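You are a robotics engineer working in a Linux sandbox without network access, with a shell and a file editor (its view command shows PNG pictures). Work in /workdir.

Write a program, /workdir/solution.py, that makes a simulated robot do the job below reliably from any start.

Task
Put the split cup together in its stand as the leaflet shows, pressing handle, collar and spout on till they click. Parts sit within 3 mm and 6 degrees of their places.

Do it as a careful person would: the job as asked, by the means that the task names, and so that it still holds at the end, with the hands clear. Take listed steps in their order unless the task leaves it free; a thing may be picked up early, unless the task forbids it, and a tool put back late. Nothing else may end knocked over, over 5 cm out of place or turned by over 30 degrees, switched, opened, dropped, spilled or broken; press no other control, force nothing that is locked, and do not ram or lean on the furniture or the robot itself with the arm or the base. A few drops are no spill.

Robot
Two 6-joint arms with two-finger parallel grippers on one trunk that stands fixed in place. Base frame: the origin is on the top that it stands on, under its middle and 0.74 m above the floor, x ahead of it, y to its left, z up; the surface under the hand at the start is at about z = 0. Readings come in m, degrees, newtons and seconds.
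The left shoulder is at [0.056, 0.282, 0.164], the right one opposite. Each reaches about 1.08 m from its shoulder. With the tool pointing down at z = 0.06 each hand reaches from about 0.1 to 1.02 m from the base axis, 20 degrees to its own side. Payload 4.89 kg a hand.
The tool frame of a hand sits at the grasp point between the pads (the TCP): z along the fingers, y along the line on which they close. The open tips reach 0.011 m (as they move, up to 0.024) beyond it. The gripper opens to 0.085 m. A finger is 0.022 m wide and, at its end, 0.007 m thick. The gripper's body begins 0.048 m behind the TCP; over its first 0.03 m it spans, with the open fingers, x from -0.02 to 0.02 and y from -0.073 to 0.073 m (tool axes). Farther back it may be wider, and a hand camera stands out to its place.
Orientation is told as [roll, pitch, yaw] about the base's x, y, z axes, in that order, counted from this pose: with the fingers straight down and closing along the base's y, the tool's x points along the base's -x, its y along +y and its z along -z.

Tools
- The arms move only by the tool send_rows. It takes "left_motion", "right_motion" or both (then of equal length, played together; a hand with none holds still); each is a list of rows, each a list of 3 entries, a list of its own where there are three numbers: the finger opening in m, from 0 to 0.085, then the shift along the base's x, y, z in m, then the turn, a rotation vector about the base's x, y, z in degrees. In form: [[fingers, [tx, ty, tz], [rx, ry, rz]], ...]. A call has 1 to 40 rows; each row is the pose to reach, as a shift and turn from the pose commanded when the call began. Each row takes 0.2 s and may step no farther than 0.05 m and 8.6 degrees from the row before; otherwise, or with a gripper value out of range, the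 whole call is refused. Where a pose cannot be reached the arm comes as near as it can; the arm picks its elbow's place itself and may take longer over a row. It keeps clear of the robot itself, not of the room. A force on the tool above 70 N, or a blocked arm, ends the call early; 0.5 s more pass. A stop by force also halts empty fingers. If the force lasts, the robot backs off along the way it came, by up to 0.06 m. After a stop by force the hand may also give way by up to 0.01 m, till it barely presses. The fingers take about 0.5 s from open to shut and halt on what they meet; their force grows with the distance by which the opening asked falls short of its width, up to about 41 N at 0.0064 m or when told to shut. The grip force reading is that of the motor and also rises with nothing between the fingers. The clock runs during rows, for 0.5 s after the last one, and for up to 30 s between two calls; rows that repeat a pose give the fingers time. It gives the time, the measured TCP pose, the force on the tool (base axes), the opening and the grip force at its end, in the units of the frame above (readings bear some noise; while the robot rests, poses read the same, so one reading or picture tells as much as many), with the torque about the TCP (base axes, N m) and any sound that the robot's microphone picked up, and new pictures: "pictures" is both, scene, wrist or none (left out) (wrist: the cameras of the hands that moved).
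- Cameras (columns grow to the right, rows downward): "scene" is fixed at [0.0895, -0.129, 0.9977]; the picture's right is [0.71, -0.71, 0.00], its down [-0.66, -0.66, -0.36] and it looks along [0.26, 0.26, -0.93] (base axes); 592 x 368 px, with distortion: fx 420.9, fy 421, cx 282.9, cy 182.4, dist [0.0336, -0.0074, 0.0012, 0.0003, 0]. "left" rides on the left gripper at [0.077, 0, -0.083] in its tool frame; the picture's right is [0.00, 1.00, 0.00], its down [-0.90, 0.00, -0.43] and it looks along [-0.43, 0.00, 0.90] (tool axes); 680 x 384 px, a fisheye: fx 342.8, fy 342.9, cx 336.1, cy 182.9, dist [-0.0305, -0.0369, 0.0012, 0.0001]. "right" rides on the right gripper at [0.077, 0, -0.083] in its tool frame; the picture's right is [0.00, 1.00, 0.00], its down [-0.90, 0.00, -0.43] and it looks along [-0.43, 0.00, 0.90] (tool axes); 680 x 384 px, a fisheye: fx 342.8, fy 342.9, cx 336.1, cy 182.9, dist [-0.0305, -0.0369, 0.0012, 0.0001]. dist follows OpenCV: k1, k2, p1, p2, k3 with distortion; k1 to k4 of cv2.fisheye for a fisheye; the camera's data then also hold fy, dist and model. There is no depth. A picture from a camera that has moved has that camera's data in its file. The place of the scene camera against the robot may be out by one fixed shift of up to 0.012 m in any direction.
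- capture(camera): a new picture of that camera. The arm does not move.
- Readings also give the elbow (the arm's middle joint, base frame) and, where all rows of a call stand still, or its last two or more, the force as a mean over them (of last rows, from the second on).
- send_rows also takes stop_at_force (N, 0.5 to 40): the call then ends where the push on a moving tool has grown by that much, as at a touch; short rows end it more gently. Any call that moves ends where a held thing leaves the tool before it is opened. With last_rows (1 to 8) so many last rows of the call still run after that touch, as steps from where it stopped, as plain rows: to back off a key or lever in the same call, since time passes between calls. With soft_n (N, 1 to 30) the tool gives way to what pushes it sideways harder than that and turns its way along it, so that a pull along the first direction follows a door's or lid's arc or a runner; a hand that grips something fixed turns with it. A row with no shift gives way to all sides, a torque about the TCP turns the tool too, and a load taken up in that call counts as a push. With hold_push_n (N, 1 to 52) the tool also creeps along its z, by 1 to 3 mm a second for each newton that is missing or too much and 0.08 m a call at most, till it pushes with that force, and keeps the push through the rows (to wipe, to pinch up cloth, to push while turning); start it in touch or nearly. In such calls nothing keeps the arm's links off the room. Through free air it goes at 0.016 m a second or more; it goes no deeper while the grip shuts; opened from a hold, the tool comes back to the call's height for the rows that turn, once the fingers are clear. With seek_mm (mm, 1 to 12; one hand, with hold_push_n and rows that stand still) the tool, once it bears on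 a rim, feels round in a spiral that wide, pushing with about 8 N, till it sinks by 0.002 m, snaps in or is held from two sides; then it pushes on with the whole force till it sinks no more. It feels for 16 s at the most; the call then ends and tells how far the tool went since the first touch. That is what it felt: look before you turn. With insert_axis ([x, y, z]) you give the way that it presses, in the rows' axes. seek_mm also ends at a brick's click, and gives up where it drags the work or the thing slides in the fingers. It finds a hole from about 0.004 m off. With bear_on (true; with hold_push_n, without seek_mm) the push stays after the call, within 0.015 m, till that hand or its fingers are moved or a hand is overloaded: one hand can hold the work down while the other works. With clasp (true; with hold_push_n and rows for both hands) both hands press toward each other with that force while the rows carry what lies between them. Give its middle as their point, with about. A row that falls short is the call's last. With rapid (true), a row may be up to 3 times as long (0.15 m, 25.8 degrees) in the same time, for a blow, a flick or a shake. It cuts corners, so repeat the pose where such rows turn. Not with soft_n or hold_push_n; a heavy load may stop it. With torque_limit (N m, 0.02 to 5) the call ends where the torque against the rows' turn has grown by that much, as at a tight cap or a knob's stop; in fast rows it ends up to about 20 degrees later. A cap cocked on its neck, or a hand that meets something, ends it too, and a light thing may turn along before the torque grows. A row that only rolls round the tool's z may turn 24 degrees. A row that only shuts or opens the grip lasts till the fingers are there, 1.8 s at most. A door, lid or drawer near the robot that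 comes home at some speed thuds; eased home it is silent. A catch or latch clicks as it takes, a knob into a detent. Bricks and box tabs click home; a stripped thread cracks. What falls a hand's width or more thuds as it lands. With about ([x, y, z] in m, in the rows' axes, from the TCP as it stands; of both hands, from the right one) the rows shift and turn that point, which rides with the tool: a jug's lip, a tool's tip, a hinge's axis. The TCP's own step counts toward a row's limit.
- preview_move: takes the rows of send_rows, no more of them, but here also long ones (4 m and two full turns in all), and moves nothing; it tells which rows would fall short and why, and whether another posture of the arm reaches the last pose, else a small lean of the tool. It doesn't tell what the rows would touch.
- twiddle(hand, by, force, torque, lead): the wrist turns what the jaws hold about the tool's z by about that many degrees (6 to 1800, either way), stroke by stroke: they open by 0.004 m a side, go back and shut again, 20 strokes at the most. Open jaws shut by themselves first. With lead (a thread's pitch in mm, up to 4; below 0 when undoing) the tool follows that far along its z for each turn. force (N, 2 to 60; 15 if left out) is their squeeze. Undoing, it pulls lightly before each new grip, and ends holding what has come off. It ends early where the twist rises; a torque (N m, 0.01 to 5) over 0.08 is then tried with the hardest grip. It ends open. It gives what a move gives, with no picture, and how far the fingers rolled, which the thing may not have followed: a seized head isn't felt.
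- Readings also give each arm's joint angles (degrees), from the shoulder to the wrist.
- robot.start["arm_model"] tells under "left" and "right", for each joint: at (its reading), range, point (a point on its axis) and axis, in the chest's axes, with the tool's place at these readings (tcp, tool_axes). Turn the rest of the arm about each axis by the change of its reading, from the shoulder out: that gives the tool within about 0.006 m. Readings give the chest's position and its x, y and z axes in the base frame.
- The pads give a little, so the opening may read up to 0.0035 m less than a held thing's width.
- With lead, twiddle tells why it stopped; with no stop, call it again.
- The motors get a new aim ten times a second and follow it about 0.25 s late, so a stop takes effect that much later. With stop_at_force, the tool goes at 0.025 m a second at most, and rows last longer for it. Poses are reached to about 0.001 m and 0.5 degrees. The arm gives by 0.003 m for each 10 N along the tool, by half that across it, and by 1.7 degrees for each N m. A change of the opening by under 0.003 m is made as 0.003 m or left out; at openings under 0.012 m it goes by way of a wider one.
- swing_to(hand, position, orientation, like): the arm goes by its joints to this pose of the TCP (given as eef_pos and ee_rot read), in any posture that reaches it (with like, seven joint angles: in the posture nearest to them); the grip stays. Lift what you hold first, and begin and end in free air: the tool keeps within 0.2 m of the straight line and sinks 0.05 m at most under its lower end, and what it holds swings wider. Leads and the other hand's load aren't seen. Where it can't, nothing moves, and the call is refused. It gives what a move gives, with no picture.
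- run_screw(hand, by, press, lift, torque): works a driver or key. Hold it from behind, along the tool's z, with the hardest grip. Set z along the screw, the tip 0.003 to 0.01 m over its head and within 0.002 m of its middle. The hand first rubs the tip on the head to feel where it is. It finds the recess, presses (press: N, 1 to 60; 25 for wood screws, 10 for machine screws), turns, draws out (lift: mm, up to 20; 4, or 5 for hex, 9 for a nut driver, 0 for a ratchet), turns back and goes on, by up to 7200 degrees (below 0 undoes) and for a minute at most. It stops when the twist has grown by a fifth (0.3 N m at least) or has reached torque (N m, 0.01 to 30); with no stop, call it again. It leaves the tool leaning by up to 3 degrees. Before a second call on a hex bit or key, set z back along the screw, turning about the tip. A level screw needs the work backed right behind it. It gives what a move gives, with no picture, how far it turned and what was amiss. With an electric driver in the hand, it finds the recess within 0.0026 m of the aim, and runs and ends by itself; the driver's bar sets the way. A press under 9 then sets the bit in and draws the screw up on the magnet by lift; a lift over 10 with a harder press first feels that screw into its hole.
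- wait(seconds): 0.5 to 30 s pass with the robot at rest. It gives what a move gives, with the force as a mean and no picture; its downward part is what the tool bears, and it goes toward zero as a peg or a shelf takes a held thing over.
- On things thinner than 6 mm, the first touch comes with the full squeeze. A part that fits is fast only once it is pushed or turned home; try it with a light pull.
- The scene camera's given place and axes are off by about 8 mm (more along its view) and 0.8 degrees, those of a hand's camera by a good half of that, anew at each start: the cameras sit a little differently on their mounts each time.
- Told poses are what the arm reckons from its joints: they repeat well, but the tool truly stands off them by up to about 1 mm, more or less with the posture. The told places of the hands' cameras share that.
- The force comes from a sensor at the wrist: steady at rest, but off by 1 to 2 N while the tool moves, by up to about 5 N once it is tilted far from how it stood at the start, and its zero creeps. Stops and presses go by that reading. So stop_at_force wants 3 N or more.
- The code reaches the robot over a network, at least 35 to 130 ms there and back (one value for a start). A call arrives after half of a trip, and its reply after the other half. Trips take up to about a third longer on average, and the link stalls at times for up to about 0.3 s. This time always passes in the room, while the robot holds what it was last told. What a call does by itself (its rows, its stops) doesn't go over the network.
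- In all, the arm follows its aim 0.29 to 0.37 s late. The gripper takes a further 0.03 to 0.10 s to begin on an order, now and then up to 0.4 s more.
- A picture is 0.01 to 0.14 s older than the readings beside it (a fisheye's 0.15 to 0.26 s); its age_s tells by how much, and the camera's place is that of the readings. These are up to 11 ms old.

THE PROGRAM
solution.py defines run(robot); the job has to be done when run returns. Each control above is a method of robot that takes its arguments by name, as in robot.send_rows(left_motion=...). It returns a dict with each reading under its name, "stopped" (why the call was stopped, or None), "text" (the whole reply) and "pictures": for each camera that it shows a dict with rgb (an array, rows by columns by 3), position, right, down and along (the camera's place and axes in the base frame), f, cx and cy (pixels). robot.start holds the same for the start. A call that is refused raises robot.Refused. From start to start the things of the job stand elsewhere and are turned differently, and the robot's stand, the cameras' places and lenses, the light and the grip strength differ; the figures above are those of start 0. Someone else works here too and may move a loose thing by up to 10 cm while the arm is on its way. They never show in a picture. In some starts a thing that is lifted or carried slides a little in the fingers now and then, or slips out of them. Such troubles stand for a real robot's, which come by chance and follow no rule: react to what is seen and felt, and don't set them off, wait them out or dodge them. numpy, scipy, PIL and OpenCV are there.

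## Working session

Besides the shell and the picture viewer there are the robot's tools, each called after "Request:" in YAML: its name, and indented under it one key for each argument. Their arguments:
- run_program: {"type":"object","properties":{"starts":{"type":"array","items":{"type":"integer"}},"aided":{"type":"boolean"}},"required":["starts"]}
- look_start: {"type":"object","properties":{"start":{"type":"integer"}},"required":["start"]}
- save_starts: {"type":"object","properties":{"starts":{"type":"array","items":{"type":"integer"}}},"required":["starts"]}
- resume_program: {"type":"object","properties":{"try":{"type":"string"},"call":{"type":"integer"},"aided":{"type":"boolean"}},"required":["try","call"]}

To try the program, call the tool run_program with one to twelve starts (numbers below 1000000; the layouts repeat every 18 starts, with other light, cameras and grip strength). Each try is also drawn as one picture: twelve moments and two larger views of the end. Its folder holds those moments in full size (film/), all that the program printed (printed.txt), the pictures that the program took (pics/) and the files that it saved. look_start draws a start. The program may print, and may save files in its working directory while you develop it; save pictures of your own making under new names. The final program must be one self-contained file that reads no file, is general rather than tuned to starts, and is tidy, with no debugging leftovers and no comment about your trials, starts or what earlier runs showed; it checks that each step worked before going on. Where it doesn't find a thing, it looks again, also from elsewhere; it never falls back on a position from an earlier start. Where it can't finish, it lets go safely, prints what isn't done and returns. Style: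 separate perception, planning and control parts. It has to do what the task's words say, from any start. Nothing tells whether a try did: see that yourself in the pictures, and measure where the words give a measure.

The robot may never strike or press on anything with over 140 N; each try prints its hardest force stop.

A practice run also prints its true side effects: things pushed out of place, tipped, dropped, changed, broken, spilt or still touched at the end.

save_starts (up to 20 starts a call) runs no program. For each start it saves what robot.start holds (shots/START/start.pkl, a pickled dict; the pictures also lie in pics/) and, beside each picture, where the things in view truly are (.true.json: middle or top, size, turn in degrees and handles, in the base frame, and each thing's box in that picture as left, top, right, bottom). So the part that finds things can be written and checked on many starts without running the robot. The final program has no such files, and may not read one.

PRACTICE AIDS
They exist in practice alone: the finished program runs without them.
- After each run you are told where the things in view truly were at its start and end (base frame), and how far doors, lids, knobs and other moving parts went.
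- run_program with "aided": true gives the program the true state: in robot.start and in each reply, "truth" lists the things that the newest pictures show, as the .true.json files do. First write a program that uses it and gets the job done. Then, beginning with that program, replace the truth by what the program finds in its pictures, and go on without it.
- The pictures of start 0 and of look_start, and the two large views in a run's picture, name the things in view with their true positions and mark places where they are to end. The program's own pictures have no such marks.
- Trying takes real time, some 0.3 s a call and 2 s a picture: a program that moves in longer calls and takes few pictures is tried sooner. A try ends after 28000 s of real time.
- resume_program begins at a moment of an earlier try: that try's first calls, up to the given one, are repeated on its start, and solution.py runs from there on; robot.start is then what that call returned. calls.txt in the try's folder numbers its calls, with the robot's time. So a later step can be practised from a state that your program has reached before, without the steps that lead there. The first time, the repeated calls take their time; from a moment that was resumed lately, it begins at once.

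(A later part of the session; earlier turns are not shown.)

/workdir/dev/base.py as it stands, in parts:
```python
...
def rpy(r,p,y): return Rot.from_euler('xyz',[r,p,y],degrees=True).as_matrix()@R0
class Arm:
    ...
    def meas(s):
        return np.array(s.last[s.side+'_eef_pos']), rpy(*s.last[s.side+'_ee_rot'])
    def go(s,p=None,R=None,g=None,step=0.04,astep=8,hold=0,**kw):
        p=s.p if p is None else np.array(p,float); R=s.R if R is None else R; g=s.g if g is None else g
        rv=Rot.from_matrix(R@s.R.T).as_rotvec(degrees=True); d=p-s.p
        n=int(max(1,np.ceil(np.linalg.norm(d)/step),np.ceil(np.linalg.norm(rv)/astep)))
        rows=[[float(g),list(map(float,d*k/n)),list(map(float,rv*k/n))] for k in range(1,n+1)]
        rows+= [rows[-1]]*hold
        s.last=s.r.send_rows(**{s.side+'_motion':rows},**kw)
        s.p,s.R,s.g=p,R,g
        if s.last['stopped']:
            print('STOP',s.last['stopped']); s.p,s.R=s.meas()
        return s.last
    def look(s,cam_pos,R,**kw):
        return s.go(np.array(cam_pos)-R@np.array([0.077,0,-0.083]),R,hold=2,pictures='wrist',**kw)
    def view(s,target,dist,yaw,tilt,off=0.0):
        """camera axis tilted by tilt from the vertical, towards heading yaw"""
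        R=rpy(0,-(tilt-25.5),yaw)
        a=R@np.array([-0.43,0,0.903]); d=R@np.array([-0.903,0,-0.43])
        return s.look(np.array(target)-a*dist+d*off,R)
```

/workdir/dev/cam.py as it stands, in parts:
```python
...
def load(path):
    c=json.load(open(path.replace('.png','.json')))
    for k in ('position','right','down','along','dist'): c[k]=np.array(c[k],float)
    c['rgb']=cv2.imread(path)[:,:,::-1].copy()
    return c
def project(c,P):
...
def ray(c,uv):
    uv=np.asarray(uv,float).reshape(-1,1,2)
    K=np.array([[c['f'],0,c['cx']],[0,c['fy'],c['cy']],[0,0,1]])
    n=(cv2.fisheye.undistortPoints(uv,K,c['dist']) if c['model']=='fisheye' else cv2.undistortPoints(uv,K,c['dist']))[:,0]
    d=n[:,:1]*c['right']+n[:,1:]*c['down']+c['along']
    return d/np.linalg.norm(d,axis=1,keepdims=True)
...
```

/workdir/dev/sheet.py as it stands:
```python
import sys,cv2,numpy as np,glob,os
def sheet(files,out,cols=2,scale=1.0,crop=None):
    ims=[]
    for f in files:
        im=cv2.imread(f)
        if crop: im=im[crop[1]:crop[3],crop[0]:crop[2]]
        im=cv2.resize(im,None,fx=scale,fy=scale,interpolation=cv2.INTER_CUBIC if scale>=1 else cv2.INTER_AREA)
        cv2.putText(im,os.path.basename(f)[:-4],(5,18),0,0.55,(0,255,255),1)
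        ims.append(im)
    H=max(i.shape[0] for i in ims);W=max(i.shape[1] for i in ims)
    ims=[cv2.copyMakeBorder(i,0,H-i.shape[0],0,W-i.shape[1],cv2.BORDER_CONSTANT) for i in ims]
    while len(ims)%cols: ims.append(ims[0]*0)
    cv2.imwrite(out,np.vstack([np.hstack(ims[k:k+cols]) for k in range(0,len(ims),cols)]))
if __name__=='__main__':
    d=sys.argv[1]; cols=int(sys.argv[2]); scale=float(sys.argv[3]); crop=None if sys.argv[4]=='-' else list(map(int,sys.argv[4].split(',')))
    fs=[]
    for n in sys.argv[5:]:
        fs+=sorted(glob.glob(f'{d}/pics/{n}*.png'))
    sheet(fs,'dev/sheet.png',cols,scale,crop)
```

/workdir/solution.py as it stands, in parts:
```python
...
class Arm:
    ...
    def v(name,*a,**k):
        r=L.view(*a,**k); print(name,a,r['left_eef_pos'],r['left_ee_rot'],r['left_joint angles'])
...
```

View /workdir/dev/sheet.png

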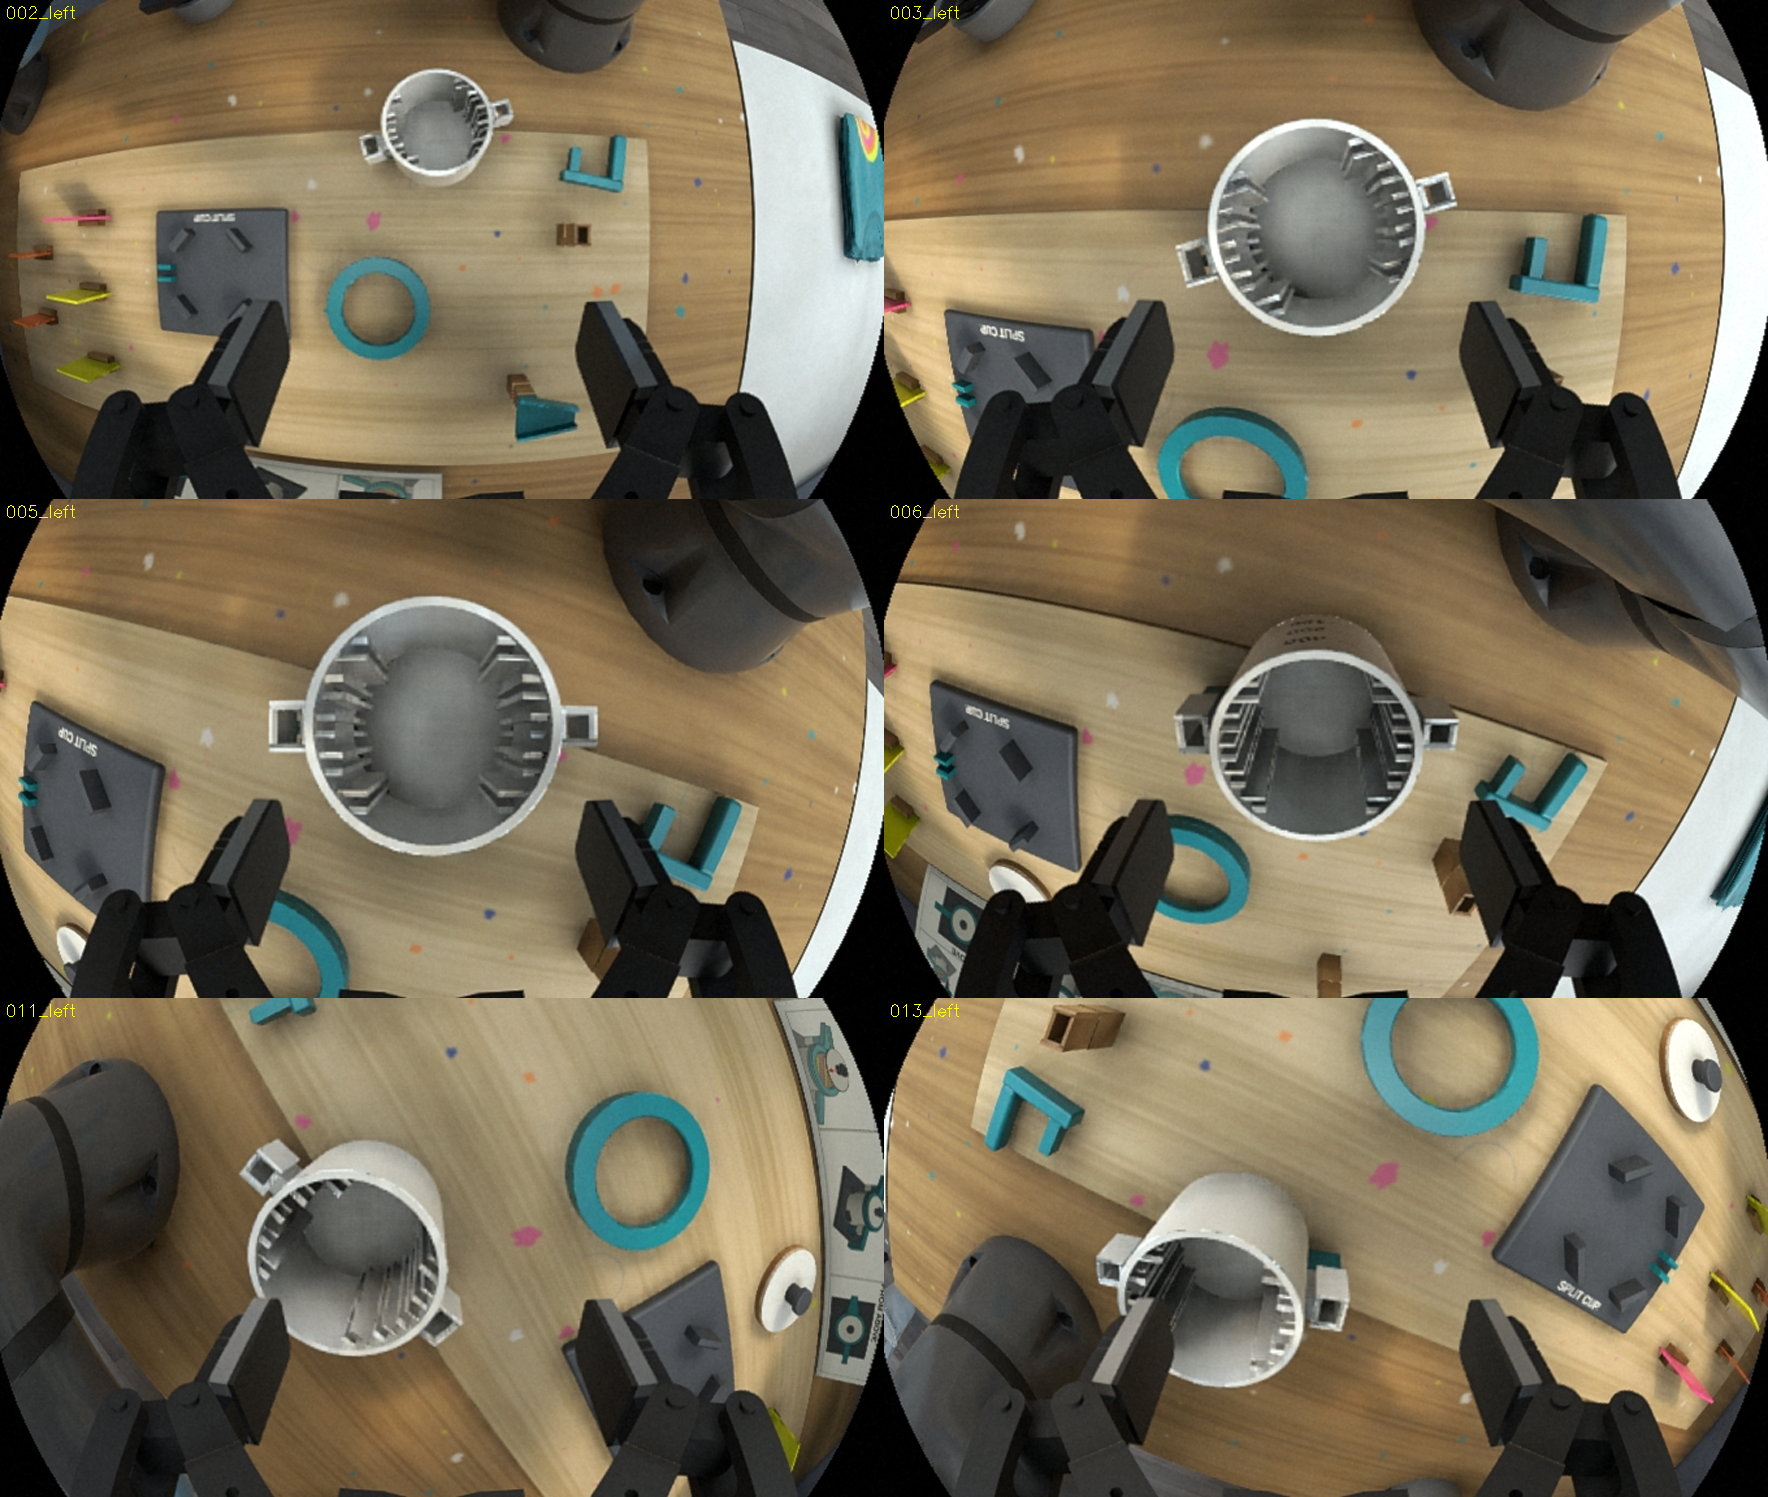

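```bash
cd /workdir; python3 dev/sheet.py runs/003_start0 3 0.95 - 017 018 019 022 023 025 027 030 032 034 036 037 038 041 043 045 047 048
```

```text
(no output)
```

View /workdir/dev/sheet.png

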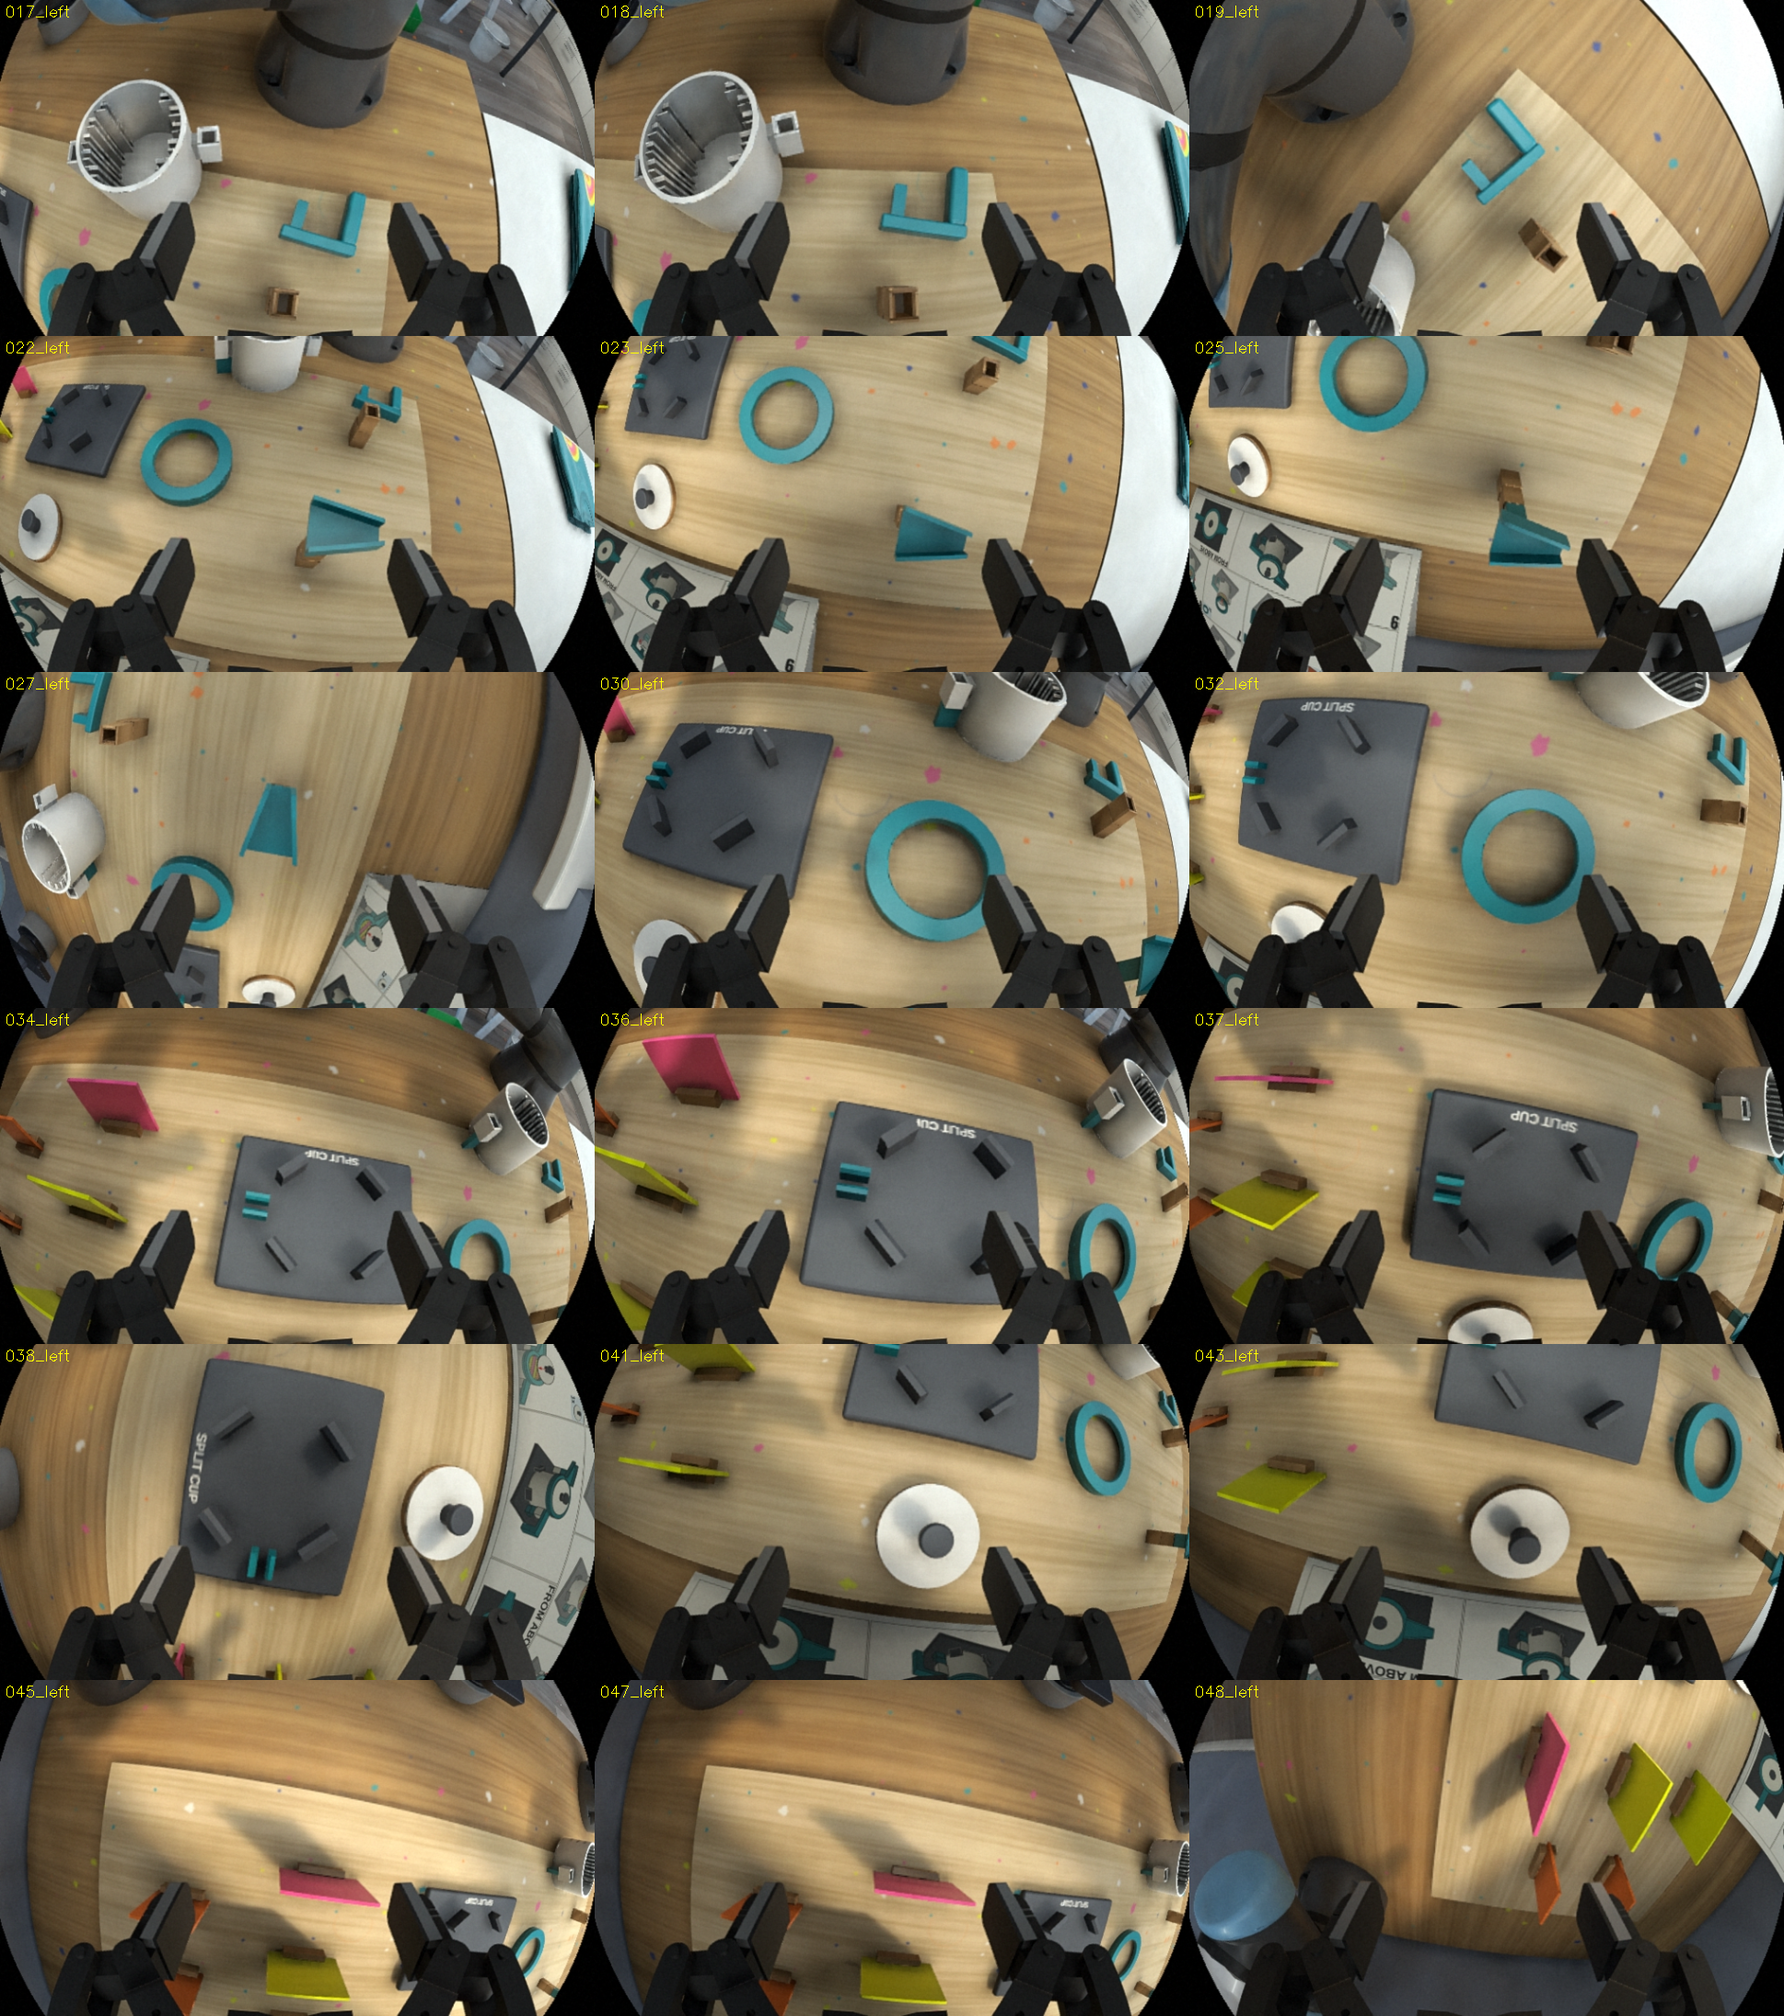

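```bash
cd /workdir; cat > dev/ba.py <<'E'
import sys; sys.path.insert(0,'dev')
from cam import *
from scipy.optimize import least_squares
from scipy.spatial.transform import Rotation as Rot
def corr(c,x):
    """x: rotvec (rad), shift, in camera axes"""
    A=np.stack([c['right'],c['down'],c['along']],1); u,_,vt=np.linalg.svd(A); A=u@vt
    B=A@Rot.from_rotvec(x[:3]).as_matrix(); d=dict(c)
    d['right'],d['down'],d['along']=B.T; d['position']=c['position']+A@x[3:6]; return d
def matches(cs):
    sift=cv2.SIFT_create(contrastThreshold=0.012); F=[]
    for c in cs:
        g=cv2.cvtColor(c['rgb'],cv2.COLOR_RGB2GRAY); g=cv2.resize(g,None,fx=2,fy=2,interpolation=cv2.INTER_CUBIC)
        m=(cv2.GaussianBlur(g,(0,0),6)>70).astype(np.uint8)
        k,d=sift.detectAndCompute(g,m); F.append((np.array([p.pt for p in k])/2-0.25-0.125,d))
    M=[]
    bf=cv2.BFMatcher()
    for i in range(len(cs)):
        for j in range(i+1,len(cs)):
            if np.linalg.norm(cs[i]['position']-cs[j]['position'])<0.02: continue
            mm=[a for a,b in bf.knnMatch(F[i][1],F[j][1],k=2) if a.distance<0.7*b.distance]
            if len(mm)<8: continue
            a=F[i][0][[m.queryIdx for m in mm]]; b=F[j][0][[m.trainIdx for m in mm]]
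            e,X=epi(cs[i],cs[j],a,b); ok=(np.abs(e)<8)&(X[:,2]>-0.02)&(X[:,2]<0.2)
            if ok.sum()>=8: M.append((i,j,a[ok],b[ok]))
    return M
def epi(ci,cj,a,b):
    ra,rb=ray(ci,a),ray(cj,b); t=cj['position']-ci['position']; n=np.cross(ra,rb); nn=np.linalg.norm(n,axis=1)+1e-9
    s=np.einsum('ij,ij->i',np.cross(t,rb),n)/nn**2; X=ci['position']+ra*s[:,None]
    e=(n@t)/np.sqrt(np.linalg.norm(np.cross(t,ra),axis=1)**2+np.linalg.norm(np.cross(t,rb),axis=1)**2)*343
    return e,X
if __name__=='__main__':
    fs=[f for d in sys.argv[2:] for f in sorted(glob.glob(f'{d}/pics/*_{sys.argv[1]}.png'))]
    cs=[load(f) for f in fs]; M=matches(cs); print(len(cs),len(M),sum(len(m[2]) for m in M))
    def res(x):
        cc=[corr(c,x) for c in cs]
        return np.concatenate([epi(cc[i],cc[j],a,b)[0] for i,j,a,b in M])
    r=least_squares(res,np.zeros(6),loss='cauchy',f_scale=1.0,x_scale=0.01)
    r=least_squares(res,r.x,loss='cauchy',f_scale=0.3,x_scale=0.01)
    print('rot deg',np.degrees(r.x[:3]),'shift mm',r.x[3:]*1e3,'median px before/after',np.median(np.abs(res(np.zeros(6)))),np.median(np.abs(r.fun)))
    np.save(f'dev/mount_{sys.argv[1]}.npy',r.x)
    cc=[corr(c,r.x) for c in cs]; X=np.vstack([epi(cc[i],cc[j],a,b)[1] for i,j,a,b in M])
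    s=(X[:,0]>0.21)&(X[:,0]<0.53)&(np.abs(X[:,1]-0.06)<0.42)&(X[:,2]<0.016); print('board z',np.median(X[s,2]),s.sum())
E
time python3 dev/ba.py left runs/003_start0
```

```text
27 146 3014
rot deg [-0.47184723  0.29806568 -0.064837  ] shift mm [ 0.89382109  2.6973587  -3.76197441] median px before/after 1.5012574006885346 0.3688698862641992
board z 0.009000190463196903 780
real	0m36.615s
user	1m3.084s
sys	0m1.019s
```

```bash
cd /workdir; cat > dev/meas.py <<'E'
import sys; sys.path.insert(0,'dev')
from cam import *
from ba import corr
def L(run,n,side='left'):
    return corr(load(glob.glob(f'runs/{run:03d}_*/pics/{n:03d}_{side}.png')[0]),np.load(f'dev/mount_{side}.npy'))
def grid(c,o,eu,ev,u0,u1,v0,v1,s=10,step=10,gain=1.0):
    """mm ranges; s px per mm; v runs up"""
    u=np.arange(u0,u1,1/s); v=np.arange(v1,v0,-1/s)
    P=np.array(o)+(u[None,:,None]*np.array(eu)+v[:,None,None]*np.array(ev))*1e-3
    m=project(c,P).astype(np.float32)
    im=cv2.remap(c['rgb'],m[...,0],m[...,1],cv2.INTER_CUBIC)[:,:,::-1].copy()
    im=np.clip(im*gain,0,255).astype(np.uint8); g=im.copy()
    for a in range(int(np.ceil(u0/step)*step),int(u1),step):
        x=int(round((a-u0)*s)); cv2.line(g,(x,0),(x,g.shape[0]),(0,0,255),1); cv2.putText(im,str(a),(x+2,12),0,0.42,(255,0,0),1);cv2.putText(g,str(a),(x+2,12),0,0.42,(255,0,0),1)
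    for a in range(int(np.ceil(v0/step)*step),int(v1),step):
        y=int(round((v1-a)*s)); cv2.line(g,(0,y),(g.shape[1],y),(0,0,255),1); cv2.putText(im,str(a),(2,y-2),0,0.42,(255,0,0),1);cv2.putText(g,str(a),(2,y-2),0,0.42,(255,0,0),1)
    return cv2.addWeighted(im,0.7,g,0.3,0)
def ax(yaw):
    a=np.radians(yaw); return np.array([np.cos(a),np.sin(a),0]),np.array([-np.sin(a),np.cos(a),0]),np.array([0,0,1.])
def show(ims,cols=None,out='dev/sheet.png'):
    cols=cols or len(ims); rows=[]
    for k in range(0,len(ims),cols):
        r=ims[k:k+cols]; H=max(i.shape[0] for i in r)
        rows.append(np.hstack([cv2.copyMakeBorder(i,0,H-i.shape[0],0,4,cv2.BORDER_CONSTANT) for i in r]))
    W=max(r.shape[1] for r in rows)
    cv2.imwrite(out,np.vstack([cv2.copyMakeBorder(r,0,4,0,W-r.shape[1],cv2.BORDER_CONSTANT) for r in rows]))
E
python3 - <<'E'
import sys; sys.path.insert(0,'dev')
from meas import *
X,Y,Z=ax(-74)
show([grid(L(3,5),[0.215,0.282,0.087],X,Y,-70,70,-48,48,s=10,step=5)])
E
```

```text
(no output)
```

View /workdir/dev/sheet.png

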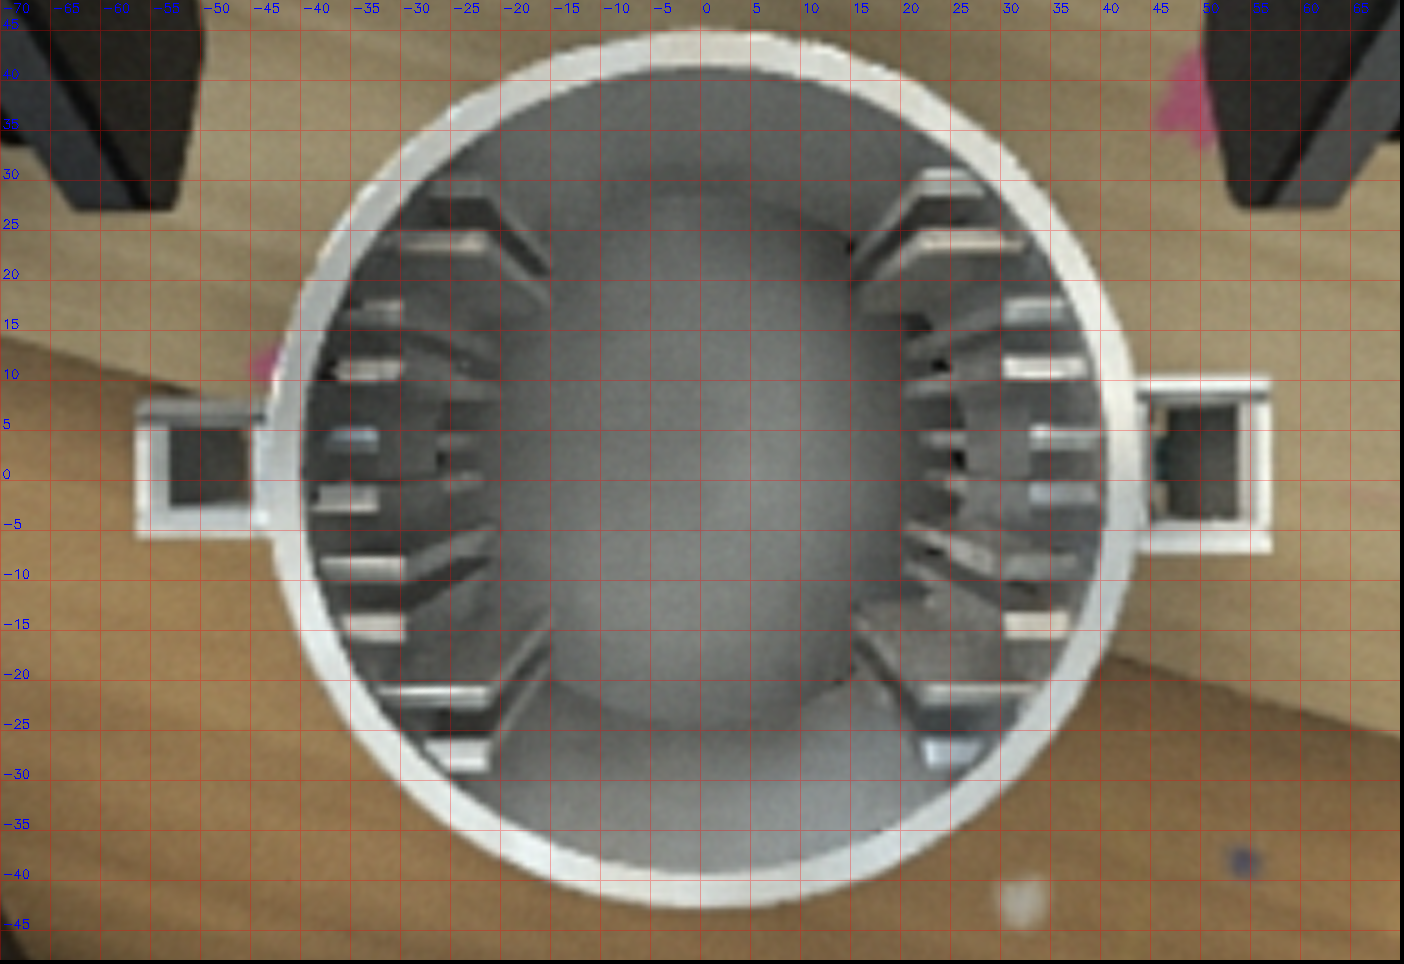

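```bash
cd /workdir; python3 - <<'E'
s=open('dev/base.py').read()
s=s.replace("""        if s.last['stopped']:
            print('STOP',s.last['stopped']); s.p,s.R=s.meas()""","""        if s.last['stopped']:
            print('STOP',s.last['stopped']); s.p,s.R=s.meas()
        elif np.linalg.norm(s.meas()[0]-p)>0.004 or Rot.from_matrix(s.meas()[1]@R.T).magnitude()>0.04:
            print('OFF',p,{k:v for k,v in s.last.items() if k not in('pictures','truth')}['text']); s.p,s.R=s.meas()""")
s+='''
    def preview(s,poses):
        rows=[[0.05,list(map(float,np.array(p)-s.p)),list(map(float,Rot.from_matrix(R@s.R.T).as_rotvec(degrees=True)))] for p,R in poses]
        return s.r.preview_move(**{s.side+'_motion':rows})
'''
open('dev/base.py','w').write(s)
E
cat dev/base.py > solution.py; cat >> solution.py <<'E'
def run(robot):
    L=Arm(robot,'left'); Rr=Arm(robot,'right')
    def v(A,name,*a,**k):
        r=A.view(*a,**k); print(name,a)
    L.go([0.35,0.25,0.25],pictures='none')
    print(L.preview([([0.3,0.25,0.2],rpy(0,0,0)),([0.3,0.25,0.02],rpy(0,0,0))]))
    for p in ([0.134,0.21,0.08],[0.167,0.376,0.02],[0.188,0.429,0.02],[0.18,0.218,0.02],[0.169,0.286,0.02],[0.229,0.434,0.02],[0.177,0.181,0.08]):
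        for y in (0,90,-90):
            r=L.preview([([p[0],p[1],p[2]+0.08],rpy(0,0,y)),(p,rpy(0,0,y))]); print(p,y,r['text'])
    s=[0.448,0.37,0.09]
    v(L,'spout',[0.448,0.37,0.105],0.15,0,0);
    L.go([0.45,0.37,0.25],rpy(0,0,-45),pictures='none')
    v(L,'spout',[0.448,0.37,0.075],0.19,-90,65)
    L.go([0.45,0.42,0.25],pictures='none')
    L.go([0.45,0.37,0.25],rpy(0,0,0),pictures='none')
    v(L,'spout',[0.448,0.37,0.075],0.19,0,55)
    L.go([0.42,0.30,0.25],rpy(0,0,45),pictures='none')
    v(L,'spout',[0.448,0.37,0.075],0.19,90,65)
    L.go([0.42,0.30,0.25],rpy(0,0,90),pictures='none')
    L.go([0.36,0.30,0.25],rpy(0,0,0),pictures='none')
    L.go([0.36,0.30,0.25],rpy(0,0,-90),pictures='none')
    v(L,'cup',[0.215,0.282,0.05],0.21,-164,60)
    v(L,'holder',[0.29,0.38,0.03],0.19,-180,35)
    L.go([0.36,0.30,0.25],rpy(0,0,-90),pictures='none')
    L.go([0.36,0.30,0.25],rpy(0,0,0),pictures='none')
    v(L,'handle',[0.229,0.434,0.027],0.15,-9,0)
    L.go([0.36,0.30,0.25],rpy(0,0,0),pictures='none')
    c=[0.372,0.228,0.02]
    v(L,'collar',c,0.15,0,0); v(L,'collar',c,0.17,0,45);
    L.go([0.40,0.15,0.2],rpy(0,0,0),pictures='none')
    st=[0.343,0.06,0.02]
    v(L,'stand',st,0.2,0,0); v(L,'stand',st,0.15,0,0); v(L,'stand',st,0.17,0,45);  v(L,'stand',st,0.17,-90,45)
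    L.go([0.40,0.06,0.2],rpy(0,0,0),pictures='none')
    v(L,'lid',[0.483,0.06,0.02],0.16,0,10); v(L,'lid',[0.483,0.06,0.02],0.17,0,55)
    L.go([0.30,0.2,0.2],rpy(0,0,0),pictures='none')
    L.go([0.15,0.2,0.2],rpy(0,0,0),pictures='none')
E
```

```text
(no output)
```

Request:
run_program:
  starts: [0]

```text
start 0: the program ran to its end; ended at 71 s after 52 calls; force stops 0; side effects: none; picture: runs/004_start0/film.png
truly, at the start (base frame, m): split cup middle [0.215, 0.282, 0.049], turned -74.0 degrees; long divider middle [0.284, -0.14, 0.047], turned -90.0 degrees; medium divider middle [0.374, -0.14, 0.047], turned -90.0 degrees; medium divider middle [0.464, -0.14, 0.047], turned -90.0 degrees; short divider middle [0.329, -0.27, 0.047], turned -90.0 degrees; short divider middle [0.419, -0.27, 0.047], turned -90.0 degrees; dust lid middle [0.483, 0.06, 0.026], turned -90.0 degrees; cup handle middle [0.229, 0.434, 0.018], turned 81.0 degrees; cup collar middle [0.372, 0.228, 0.017], turned 16.0 degrees; cup spout middle [0.448, 0.37, 0.076], turned -90.0 degrees; split cup leaflet middle [0.65, 0.077, 0.133], turned -90.0 degrees; split cup board middle [0.373, 0.06, 0.033], turned -90.0 degrees; cup stand middle [0.343, 0.06, 0.026], turned -90.0 degrees
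truly, at the end (base frame, m): split cup middle [0.232, 0.299, 0.049], turned -69.0 degrees; long divider middle [0.284, -0.14, 0.047], turned -90.0 degrees; medium divider middle [0.374, -0.14, 0.047], turned -90.0 degrees; medium divider middle [0.464, -0.14, 0.047], turned -90.0 degrees; short divider middle [0.329, -0.27, 0.047], turned -90.0 degrees; short divider middle [0.419, -0.27, 0.047], turned -90.0 degrees; dust lid middle [0.483, 0.06, 0.026], turned -90.0 degrees; cup collar middle [0.372, 0.228, 0.017], turned 16.0 degrees; cup spout middle [0.448, 0.37, 0.076], turned -90.0 degrees; cup stand middle [0.343, 0.06, 0.026], turned -90.0 degrees; split cup board middle [0.373, 0.06, 0.033], turned -90.0 degrees; split cup leaflet middle [0.65, 0.077, 0.133], turned -90.0 degrees
the arm would meet the robot's body; short by 0.049 m and 0.0 degrees; no clear posture reaches the last pose from here; it does with the tool turned by [-21.0, 21.0, 0.0] degrees about the base axes)
[0.229, 0.434, 0.02] 90 left hand would fall short: row 1, 2 (row 1: the arm would meet the robot's body; short by 0.051 m and 17.0 degrees; no clear posture reaches the last pose from here; it does with the tool turned by [-21.0, 21.0, 0.0] degrees about the base axes)
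[0.229, 0.434, 0.02] -90 left hand would fall short: row 1, 2 (row 1: the arm would meet the robot's body; short by 0.081 m and 28.0 degrees; no clear posture reaches the last pose from here; it does with the tool turned by [0.0, 30.0, 0.0] degrees about the base axes)
[0.177, 0.181, 0.08] 0 every row is in reach
[0.177, 0.181, 0.08] 90 every row is in reach
[0.177, 0.181, 0.08] -90 every row is in reach
spout ([0.448, 0.37, 0.105], 0.15, 0, 0)
spout ([0.448, 0.37, 0.075], 0.19, -90, 65)
spout ([0.448, 0.37, 0.075], 0.19, 0, 55)
spout ([0.448, 0.37, 0.075], 0.19, 90, 65)
cup ([0.215, 0.282, 0.05], 0.21, -164, 60)
OFF [0.30925381 0.38       0.11657959] time_s: 33.6
left_eef_pos: [0.2874, 0.3089, 0.1286]
left_ee_rot: [-0.4, -31.4, -165.4]
left_ft_force: [-0.9, -2.2, -0.5]
left_ft_torque: [0.24, -0.07, -0.12]
left_finger_gap: 0.0852
left_grasp_force: 0.2
left_joint angles: [-8.9, -12.9, 0.0, 132.1, 87.9, 87.5, -175.1]
left_elbow: [-0.0322, 0.398, 0.5779]
left hand out of reach, approached as far as the arm can: row 1 (row 1: joint 6 at its end (1 is at the shoulder); short by 0.013 m and 4.0 degrees)
right_eef_pos: [0.5189, -0.2137, 0.3235]
right_ee_rot: [0.0, 0.0, 0.0]
right_ft_force: [0.1, 0.1, -0.2]
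right_ft_torque: [-0.02, 0.02, 0.0]
right_finger_gap: 0.0852
right_grasp_force: 0.1
right_joint angles: [8.8, -0.9, 0.0, 94.3, 93.4, 90.0, 8.7]
right_elbow: [0.053, -0.414, 0.5889]
left joints allow a turn about the tool's z of: [0.0, -350.0]
chest position: [-0.0001, -0.0, 0.164]
chest axes: [[1.0, 0.0, 0.0], [0.0, 1.0, 0.0], [0.0, 0.0, 1.0]]
hardest press of base, trunk or arm so far: 44 N
holder ([0.29, 0.38, 0.03], 0.19, -180, 35)
handle ([0.229, 0.434, 0.027], 0.15, -9, 0)
collar ([0.372, 0.228, 0.02], 0.15, 0, 0)
collar ([0.372, 0.228, 0.02], 0.17, 0, 45)
stand ([0.343, 0.06, 0.02], 0.2, 0, 0)
stand ([0.343, 0.06, 0.02], 0.15, 0, 0)
stand ([0.343, 0.06, 0.02], 0.17, 0, 45)
stand ([0.343, 0.06, 0.02], 0.17, -90, 45)
lid ([0.483, 0.06, 0.02], 0.16, 0, 10)
lid ([0.483, 0.06, 0.02], 0.17, 0, 55)
```

```bash
cd /workdir; cut -c1-420 runs/004_start0/printed.txt | head -60; ls runs/004_start0/pics/*left.png | xargs -n1 basename | tr '\n' ' '
```

```text
{'stopped': None, 'text': 'every row is in reach', 'every row is in reach': '', 'pictures': {}}
[0.134, 0.21, 0.08] 0 every row is in reach
[0.134, 0.21, 0.08] 90 every row is in reach
[0.134, 0.21, 0.08] -90 every row is in reach
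[0.167, 0.376, 0.02] 0 left hand would fall short: row 1, 2 (row 1: the arm would meet the robot's body; short by 0.088 m and 0.0 degrees; no clear posture reaches the last pose from here)
[0.167, 0.376, 0.02] 90 left hand would fall short: row 1, 2 (row 1: the arm would meet the robot's body; short by 0.086 m and 29.0 degrees; no clear posture reaches the last pose from here)
[0.167, 0.376, 0.02] -90 left hand would fall short: row 1, 2 (row 1: the arm would meet the robot's body; short by 0.108 m and 36.0 degrees; no clear posture reaches the last pose from here)
[0.188, 0.429, 0.02] 0 left hand would fall short: row 1, 2 (row 1: the arm would meet the robot's body; short by 0.084 m and 0.0 degrees; no clear posture reaches the last pose from here; it does with the tool turned by [0.0, 30.0, 0.0] degrees about the base axes)
[0.188, 0.429, 0.02] 90 left hand would fall short: row 1, 2 (row 1: the arm would meet the robot's body; short by 0.087 m and 28.0 degrees; no clear posture reaches the last pose from here)
[0.188, 0.429, 0.02] -90 left hand would fall short: row 1, 2 (row 1: the arm would meet the robot's body; short by 0.117 m and 37.0 degrees; no clear posture reaches the last pose from here)
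[0.18, 0.218, 0.02] 0 left hand would fall short: row 2 (row 2: the arm would meet the robot's body; short by 0.024 m and 0.0 degrees; no clear posture reaches the last pose from here; it does with the tool turned by [0.0, 15.0, 0.0] degrees about the base axes)
[0.18, 0.218, 0.02] 90 left hand would fall short: row 2 (row 2: the arm would meet the robot's body; short by 0.024 m and 0.0 degrees; no clear posture reaches the last pose from here; it does with the tool turned by [0.0, -15.0, 0.0] degrees about the base axes)
[0.18, 0.218, 0.02] -90 left hand would fall short: row 2 (row 2: the arm would meet the robot's body; short by 0.024 m and 0.0 degrees; no clear posture reaches the last pose from here; it does with the tool turned by [0.0, 15.0, 0.0] degrees about the base axes)
[0.169, 0.286, 0.02] 0 left hand would fall short: row 1, 2 (row 1: the arm would meet the robot's body; short by 0.052 m and 0.0 degrees; no clear posture reaches the last pose from here; it does with the tool turned by [21.0, 21.0, 0.0] degrees about the base axes)
[0.169, 0.286, 0.02] 90 left hand would fall short: row 1, 2 (row 1: the arm would meet the robot's body; short by 0.059 m and 22.0 degrees; no clear posture reaches the last pose from here; it does with the tool turned by [11.0, -11.0, 0.0] degrees about the base axes)
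[0.169, 0.286, 0.02] -90 left hand would fall short: row 1, 2 (row 1: the arm would meet the robot's body; short by 0.057 m and 21.0 degrees; no clear posture reaches the last pose from here; it does with the tool turned by [11.0, -11.0, 0.0] degrees about the base axes)
[0.229, 0.434, 0.02] 0 left hand would fall short: row 1, 2 (row 1: the arm would meet the robot's body; short by 0.049 m and 0.0 degrees; no clear posture reaches the last pose from here; it does with the tool turned by [-21.0, 21.0, 0.0] degrees about the base axes)
[0.229, 0.434, 0.02] 90 left hand would fall short: row 1, 2 (row 1: the arm would meet the robot's body; short by 0.051 m and 17.0 degrees; no clear posture reaches the last pose from here; it does with the tool turned by [-21.0, 21.0, 0.0] degrees about the base axes)
[0.229, 0.434, 0.02] -90 left hand would fall short: row 1, 2 (row 1: the arm would meet the robot's body; short by 0.081 m and 28.0 degrees; no clear posture reaches the last pose from here; it does with the tool turned by [0.0, 30.0, 0.0] degrees about the base axes)
[0.177, 0.181, 0.08] 0 every row is in reach
[0.177, 0.181, 0.08] 90 every row is in reach
[0.177, 0.181, 0.08] -90 every row is in reach
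spout ([0.448, 0.37, 0.105], 0.15, 0, 0)
spout ([0.448, 0.37, 0.075], 0.19, -90, 65)
spout ([0.448, 0.37, 0.075], 0.19, 0, 55)
spout ([0.448, 0.37, 0.075], 0.19, 90, 65)
cup ([0.215, 0.282, 0.05], 0.21, -164, 60)
OFF [0.30925381 0.38       0.11657959] time_s: 33.6
left_eef_pos: [0.2874, 0.3089, 0.1286]
left_ee_rot: [-0.4, -31.4, -165.4]
left_ft_force: [-0.9, -2.2, -0.5]
left_ft_torque: [0.24, -0.07, -0.12]
left_finger_gap: 0.0852
left_grasp_force: 0.2
left_joint angles: [-8.9, -12.9, 0.0, 132.1, 87.9, 87.5, -175.1]
left_elbow: [-0.0322, 0.398, 0.5779]
left hand out of reach, approached as far as the arm can: row 1 (row 1: joint 6 at its end (1 is at the shoulder); short by 0.013 m and 4.0 degrees)
right_eef_pos: [0.5189, -0.2137, 0.3235]
right_ee_rot: [0.0, 0.0, 0.0]
right_ft_force: [0.1, 0.1, -0.2]
right_ft_torque: [-0.02, 0.02, 0.0]
right_finger_gap: 0.0852
right_grasp_force: 0.1
right_joint angles: [8.8, -0.9, 0.0, 94.3, 93.4, 90.0, 8.7]
right_elbow: [0.053, -0.414, 0.5889]
left joints allow a turn about the tool's z of: [0.0, -350.0]
chest position: [-0.0001, -0.0, 0.164]
chest axes: [[1.0, 0.0, 0.0], [0.0, 1.0, 0.0], [0.0, 0.0, 1.0]]
hardest press of base, trunk or arm so far: 44 N
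holder ([0.29, 0.38, 0.03], 0.19, -180, 35)
handle ([0.229, 0.434, 0.027], 0.15, -9, 0)
collar ([0.372, 0.228, 0.02], 0.15, 0, 0)
collar ([0.372, 0.228, 0.02], 0.17, 0, 45)
stand ([0.343, 0.06, 0.02], 0.2, 0, 0)
stand ([0.343, 0.06, 0.02], 0.15, 0, 0)
stand ([0.343, 0.06, 0.02], 0.17, 0, 45)
stand ([0.343, 0.06, 0.02], 0.17, -90, 45)
lid ([0.483, 0.06, 0.02], 0.16, 0, 10)
lid ([0.483, 0.06, 0.02], 0.17, 0, 55)
000_left.png 024_left.png 027_left.png 031_left.png 034_left.png 040_left.png 041_left.png 045_left.png 048_left.png 049_left.png 052_left.png 053_left.png 055_left.png 056_left.png 059_left.png 061_left.png 
```

```bash
cd /workdir; python3 - <<'E'
import cv2
im=cv2.imread('runs/004_start0/film.png'); cv2.imwrite('dev/sheet.png',im[:600])
E
sed -n '23,52p' runs/004_start0/calls.txt | tr '\n' ';'
```

```text
23 2.7 s preview_move;24 5.0 s send_rows;25 7.2 s send_rows;26 9.9 s send_rows;27 11.2 s send_rows;28 14.5 s send_rows;29 16.4 s send_rows;30 18.5 s send_rows;31 21.2 s send_rows;32 23.1 s send_rows;33 26.2 s send_rows;34 29.3 s send_rows;35 32.6 s send_rows;36 33.6 s send_rows;37 36.6 s send_rows;38 39.7 s send_rows;39 42.2 s send_rows;40 44.3 s send_rows;41 46.6 s send_rows;42 48.9 s send_rows;43 50.6 s send_rows;44 52.5 s send_rows;45 54.0 s send_rows;46 56.3 s send_rows;47 59.8 s send_rows;48 63.0 s send_rows;49 65.1 s send_rows;50 67.4 s send_rows;51 69.3 s send_rows;52 70.8 s send_rows;
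```

View /workdir/dev/sheet.png

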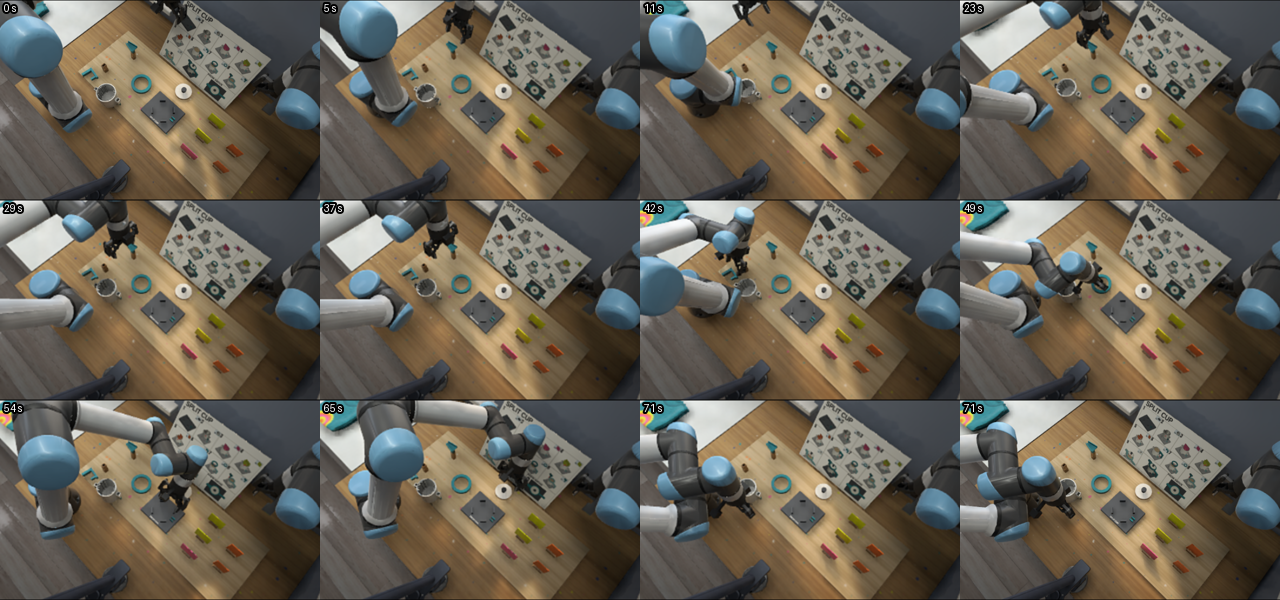

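```bash
cd /workdir; python3 - <<'E'
import sys; sys.path.insert(0,'dev')
from meas import *
X,Y,Z=ax(-90)
o=np.array([0.448,0.37,0.0])
show([grid(L(4,24),o+[0,0,0.108],X,Y,-32,32,-25,25,s=7,step=5,gain=1.3),
 grid(L(4,31),o,X,Z,-32,32,5,120,s=7,step=5,gain=1.3),
 grid(L(4,27),o+X*0.01,Y,Z,-25,25,5,120,s=7,step=5,gain=1.3),
 grid(L(4,34),o+X*0.024,Y,Z,-25,25,5,120,s=7,step=5,gain=1.3)])
E
```

```text
(no output)
```

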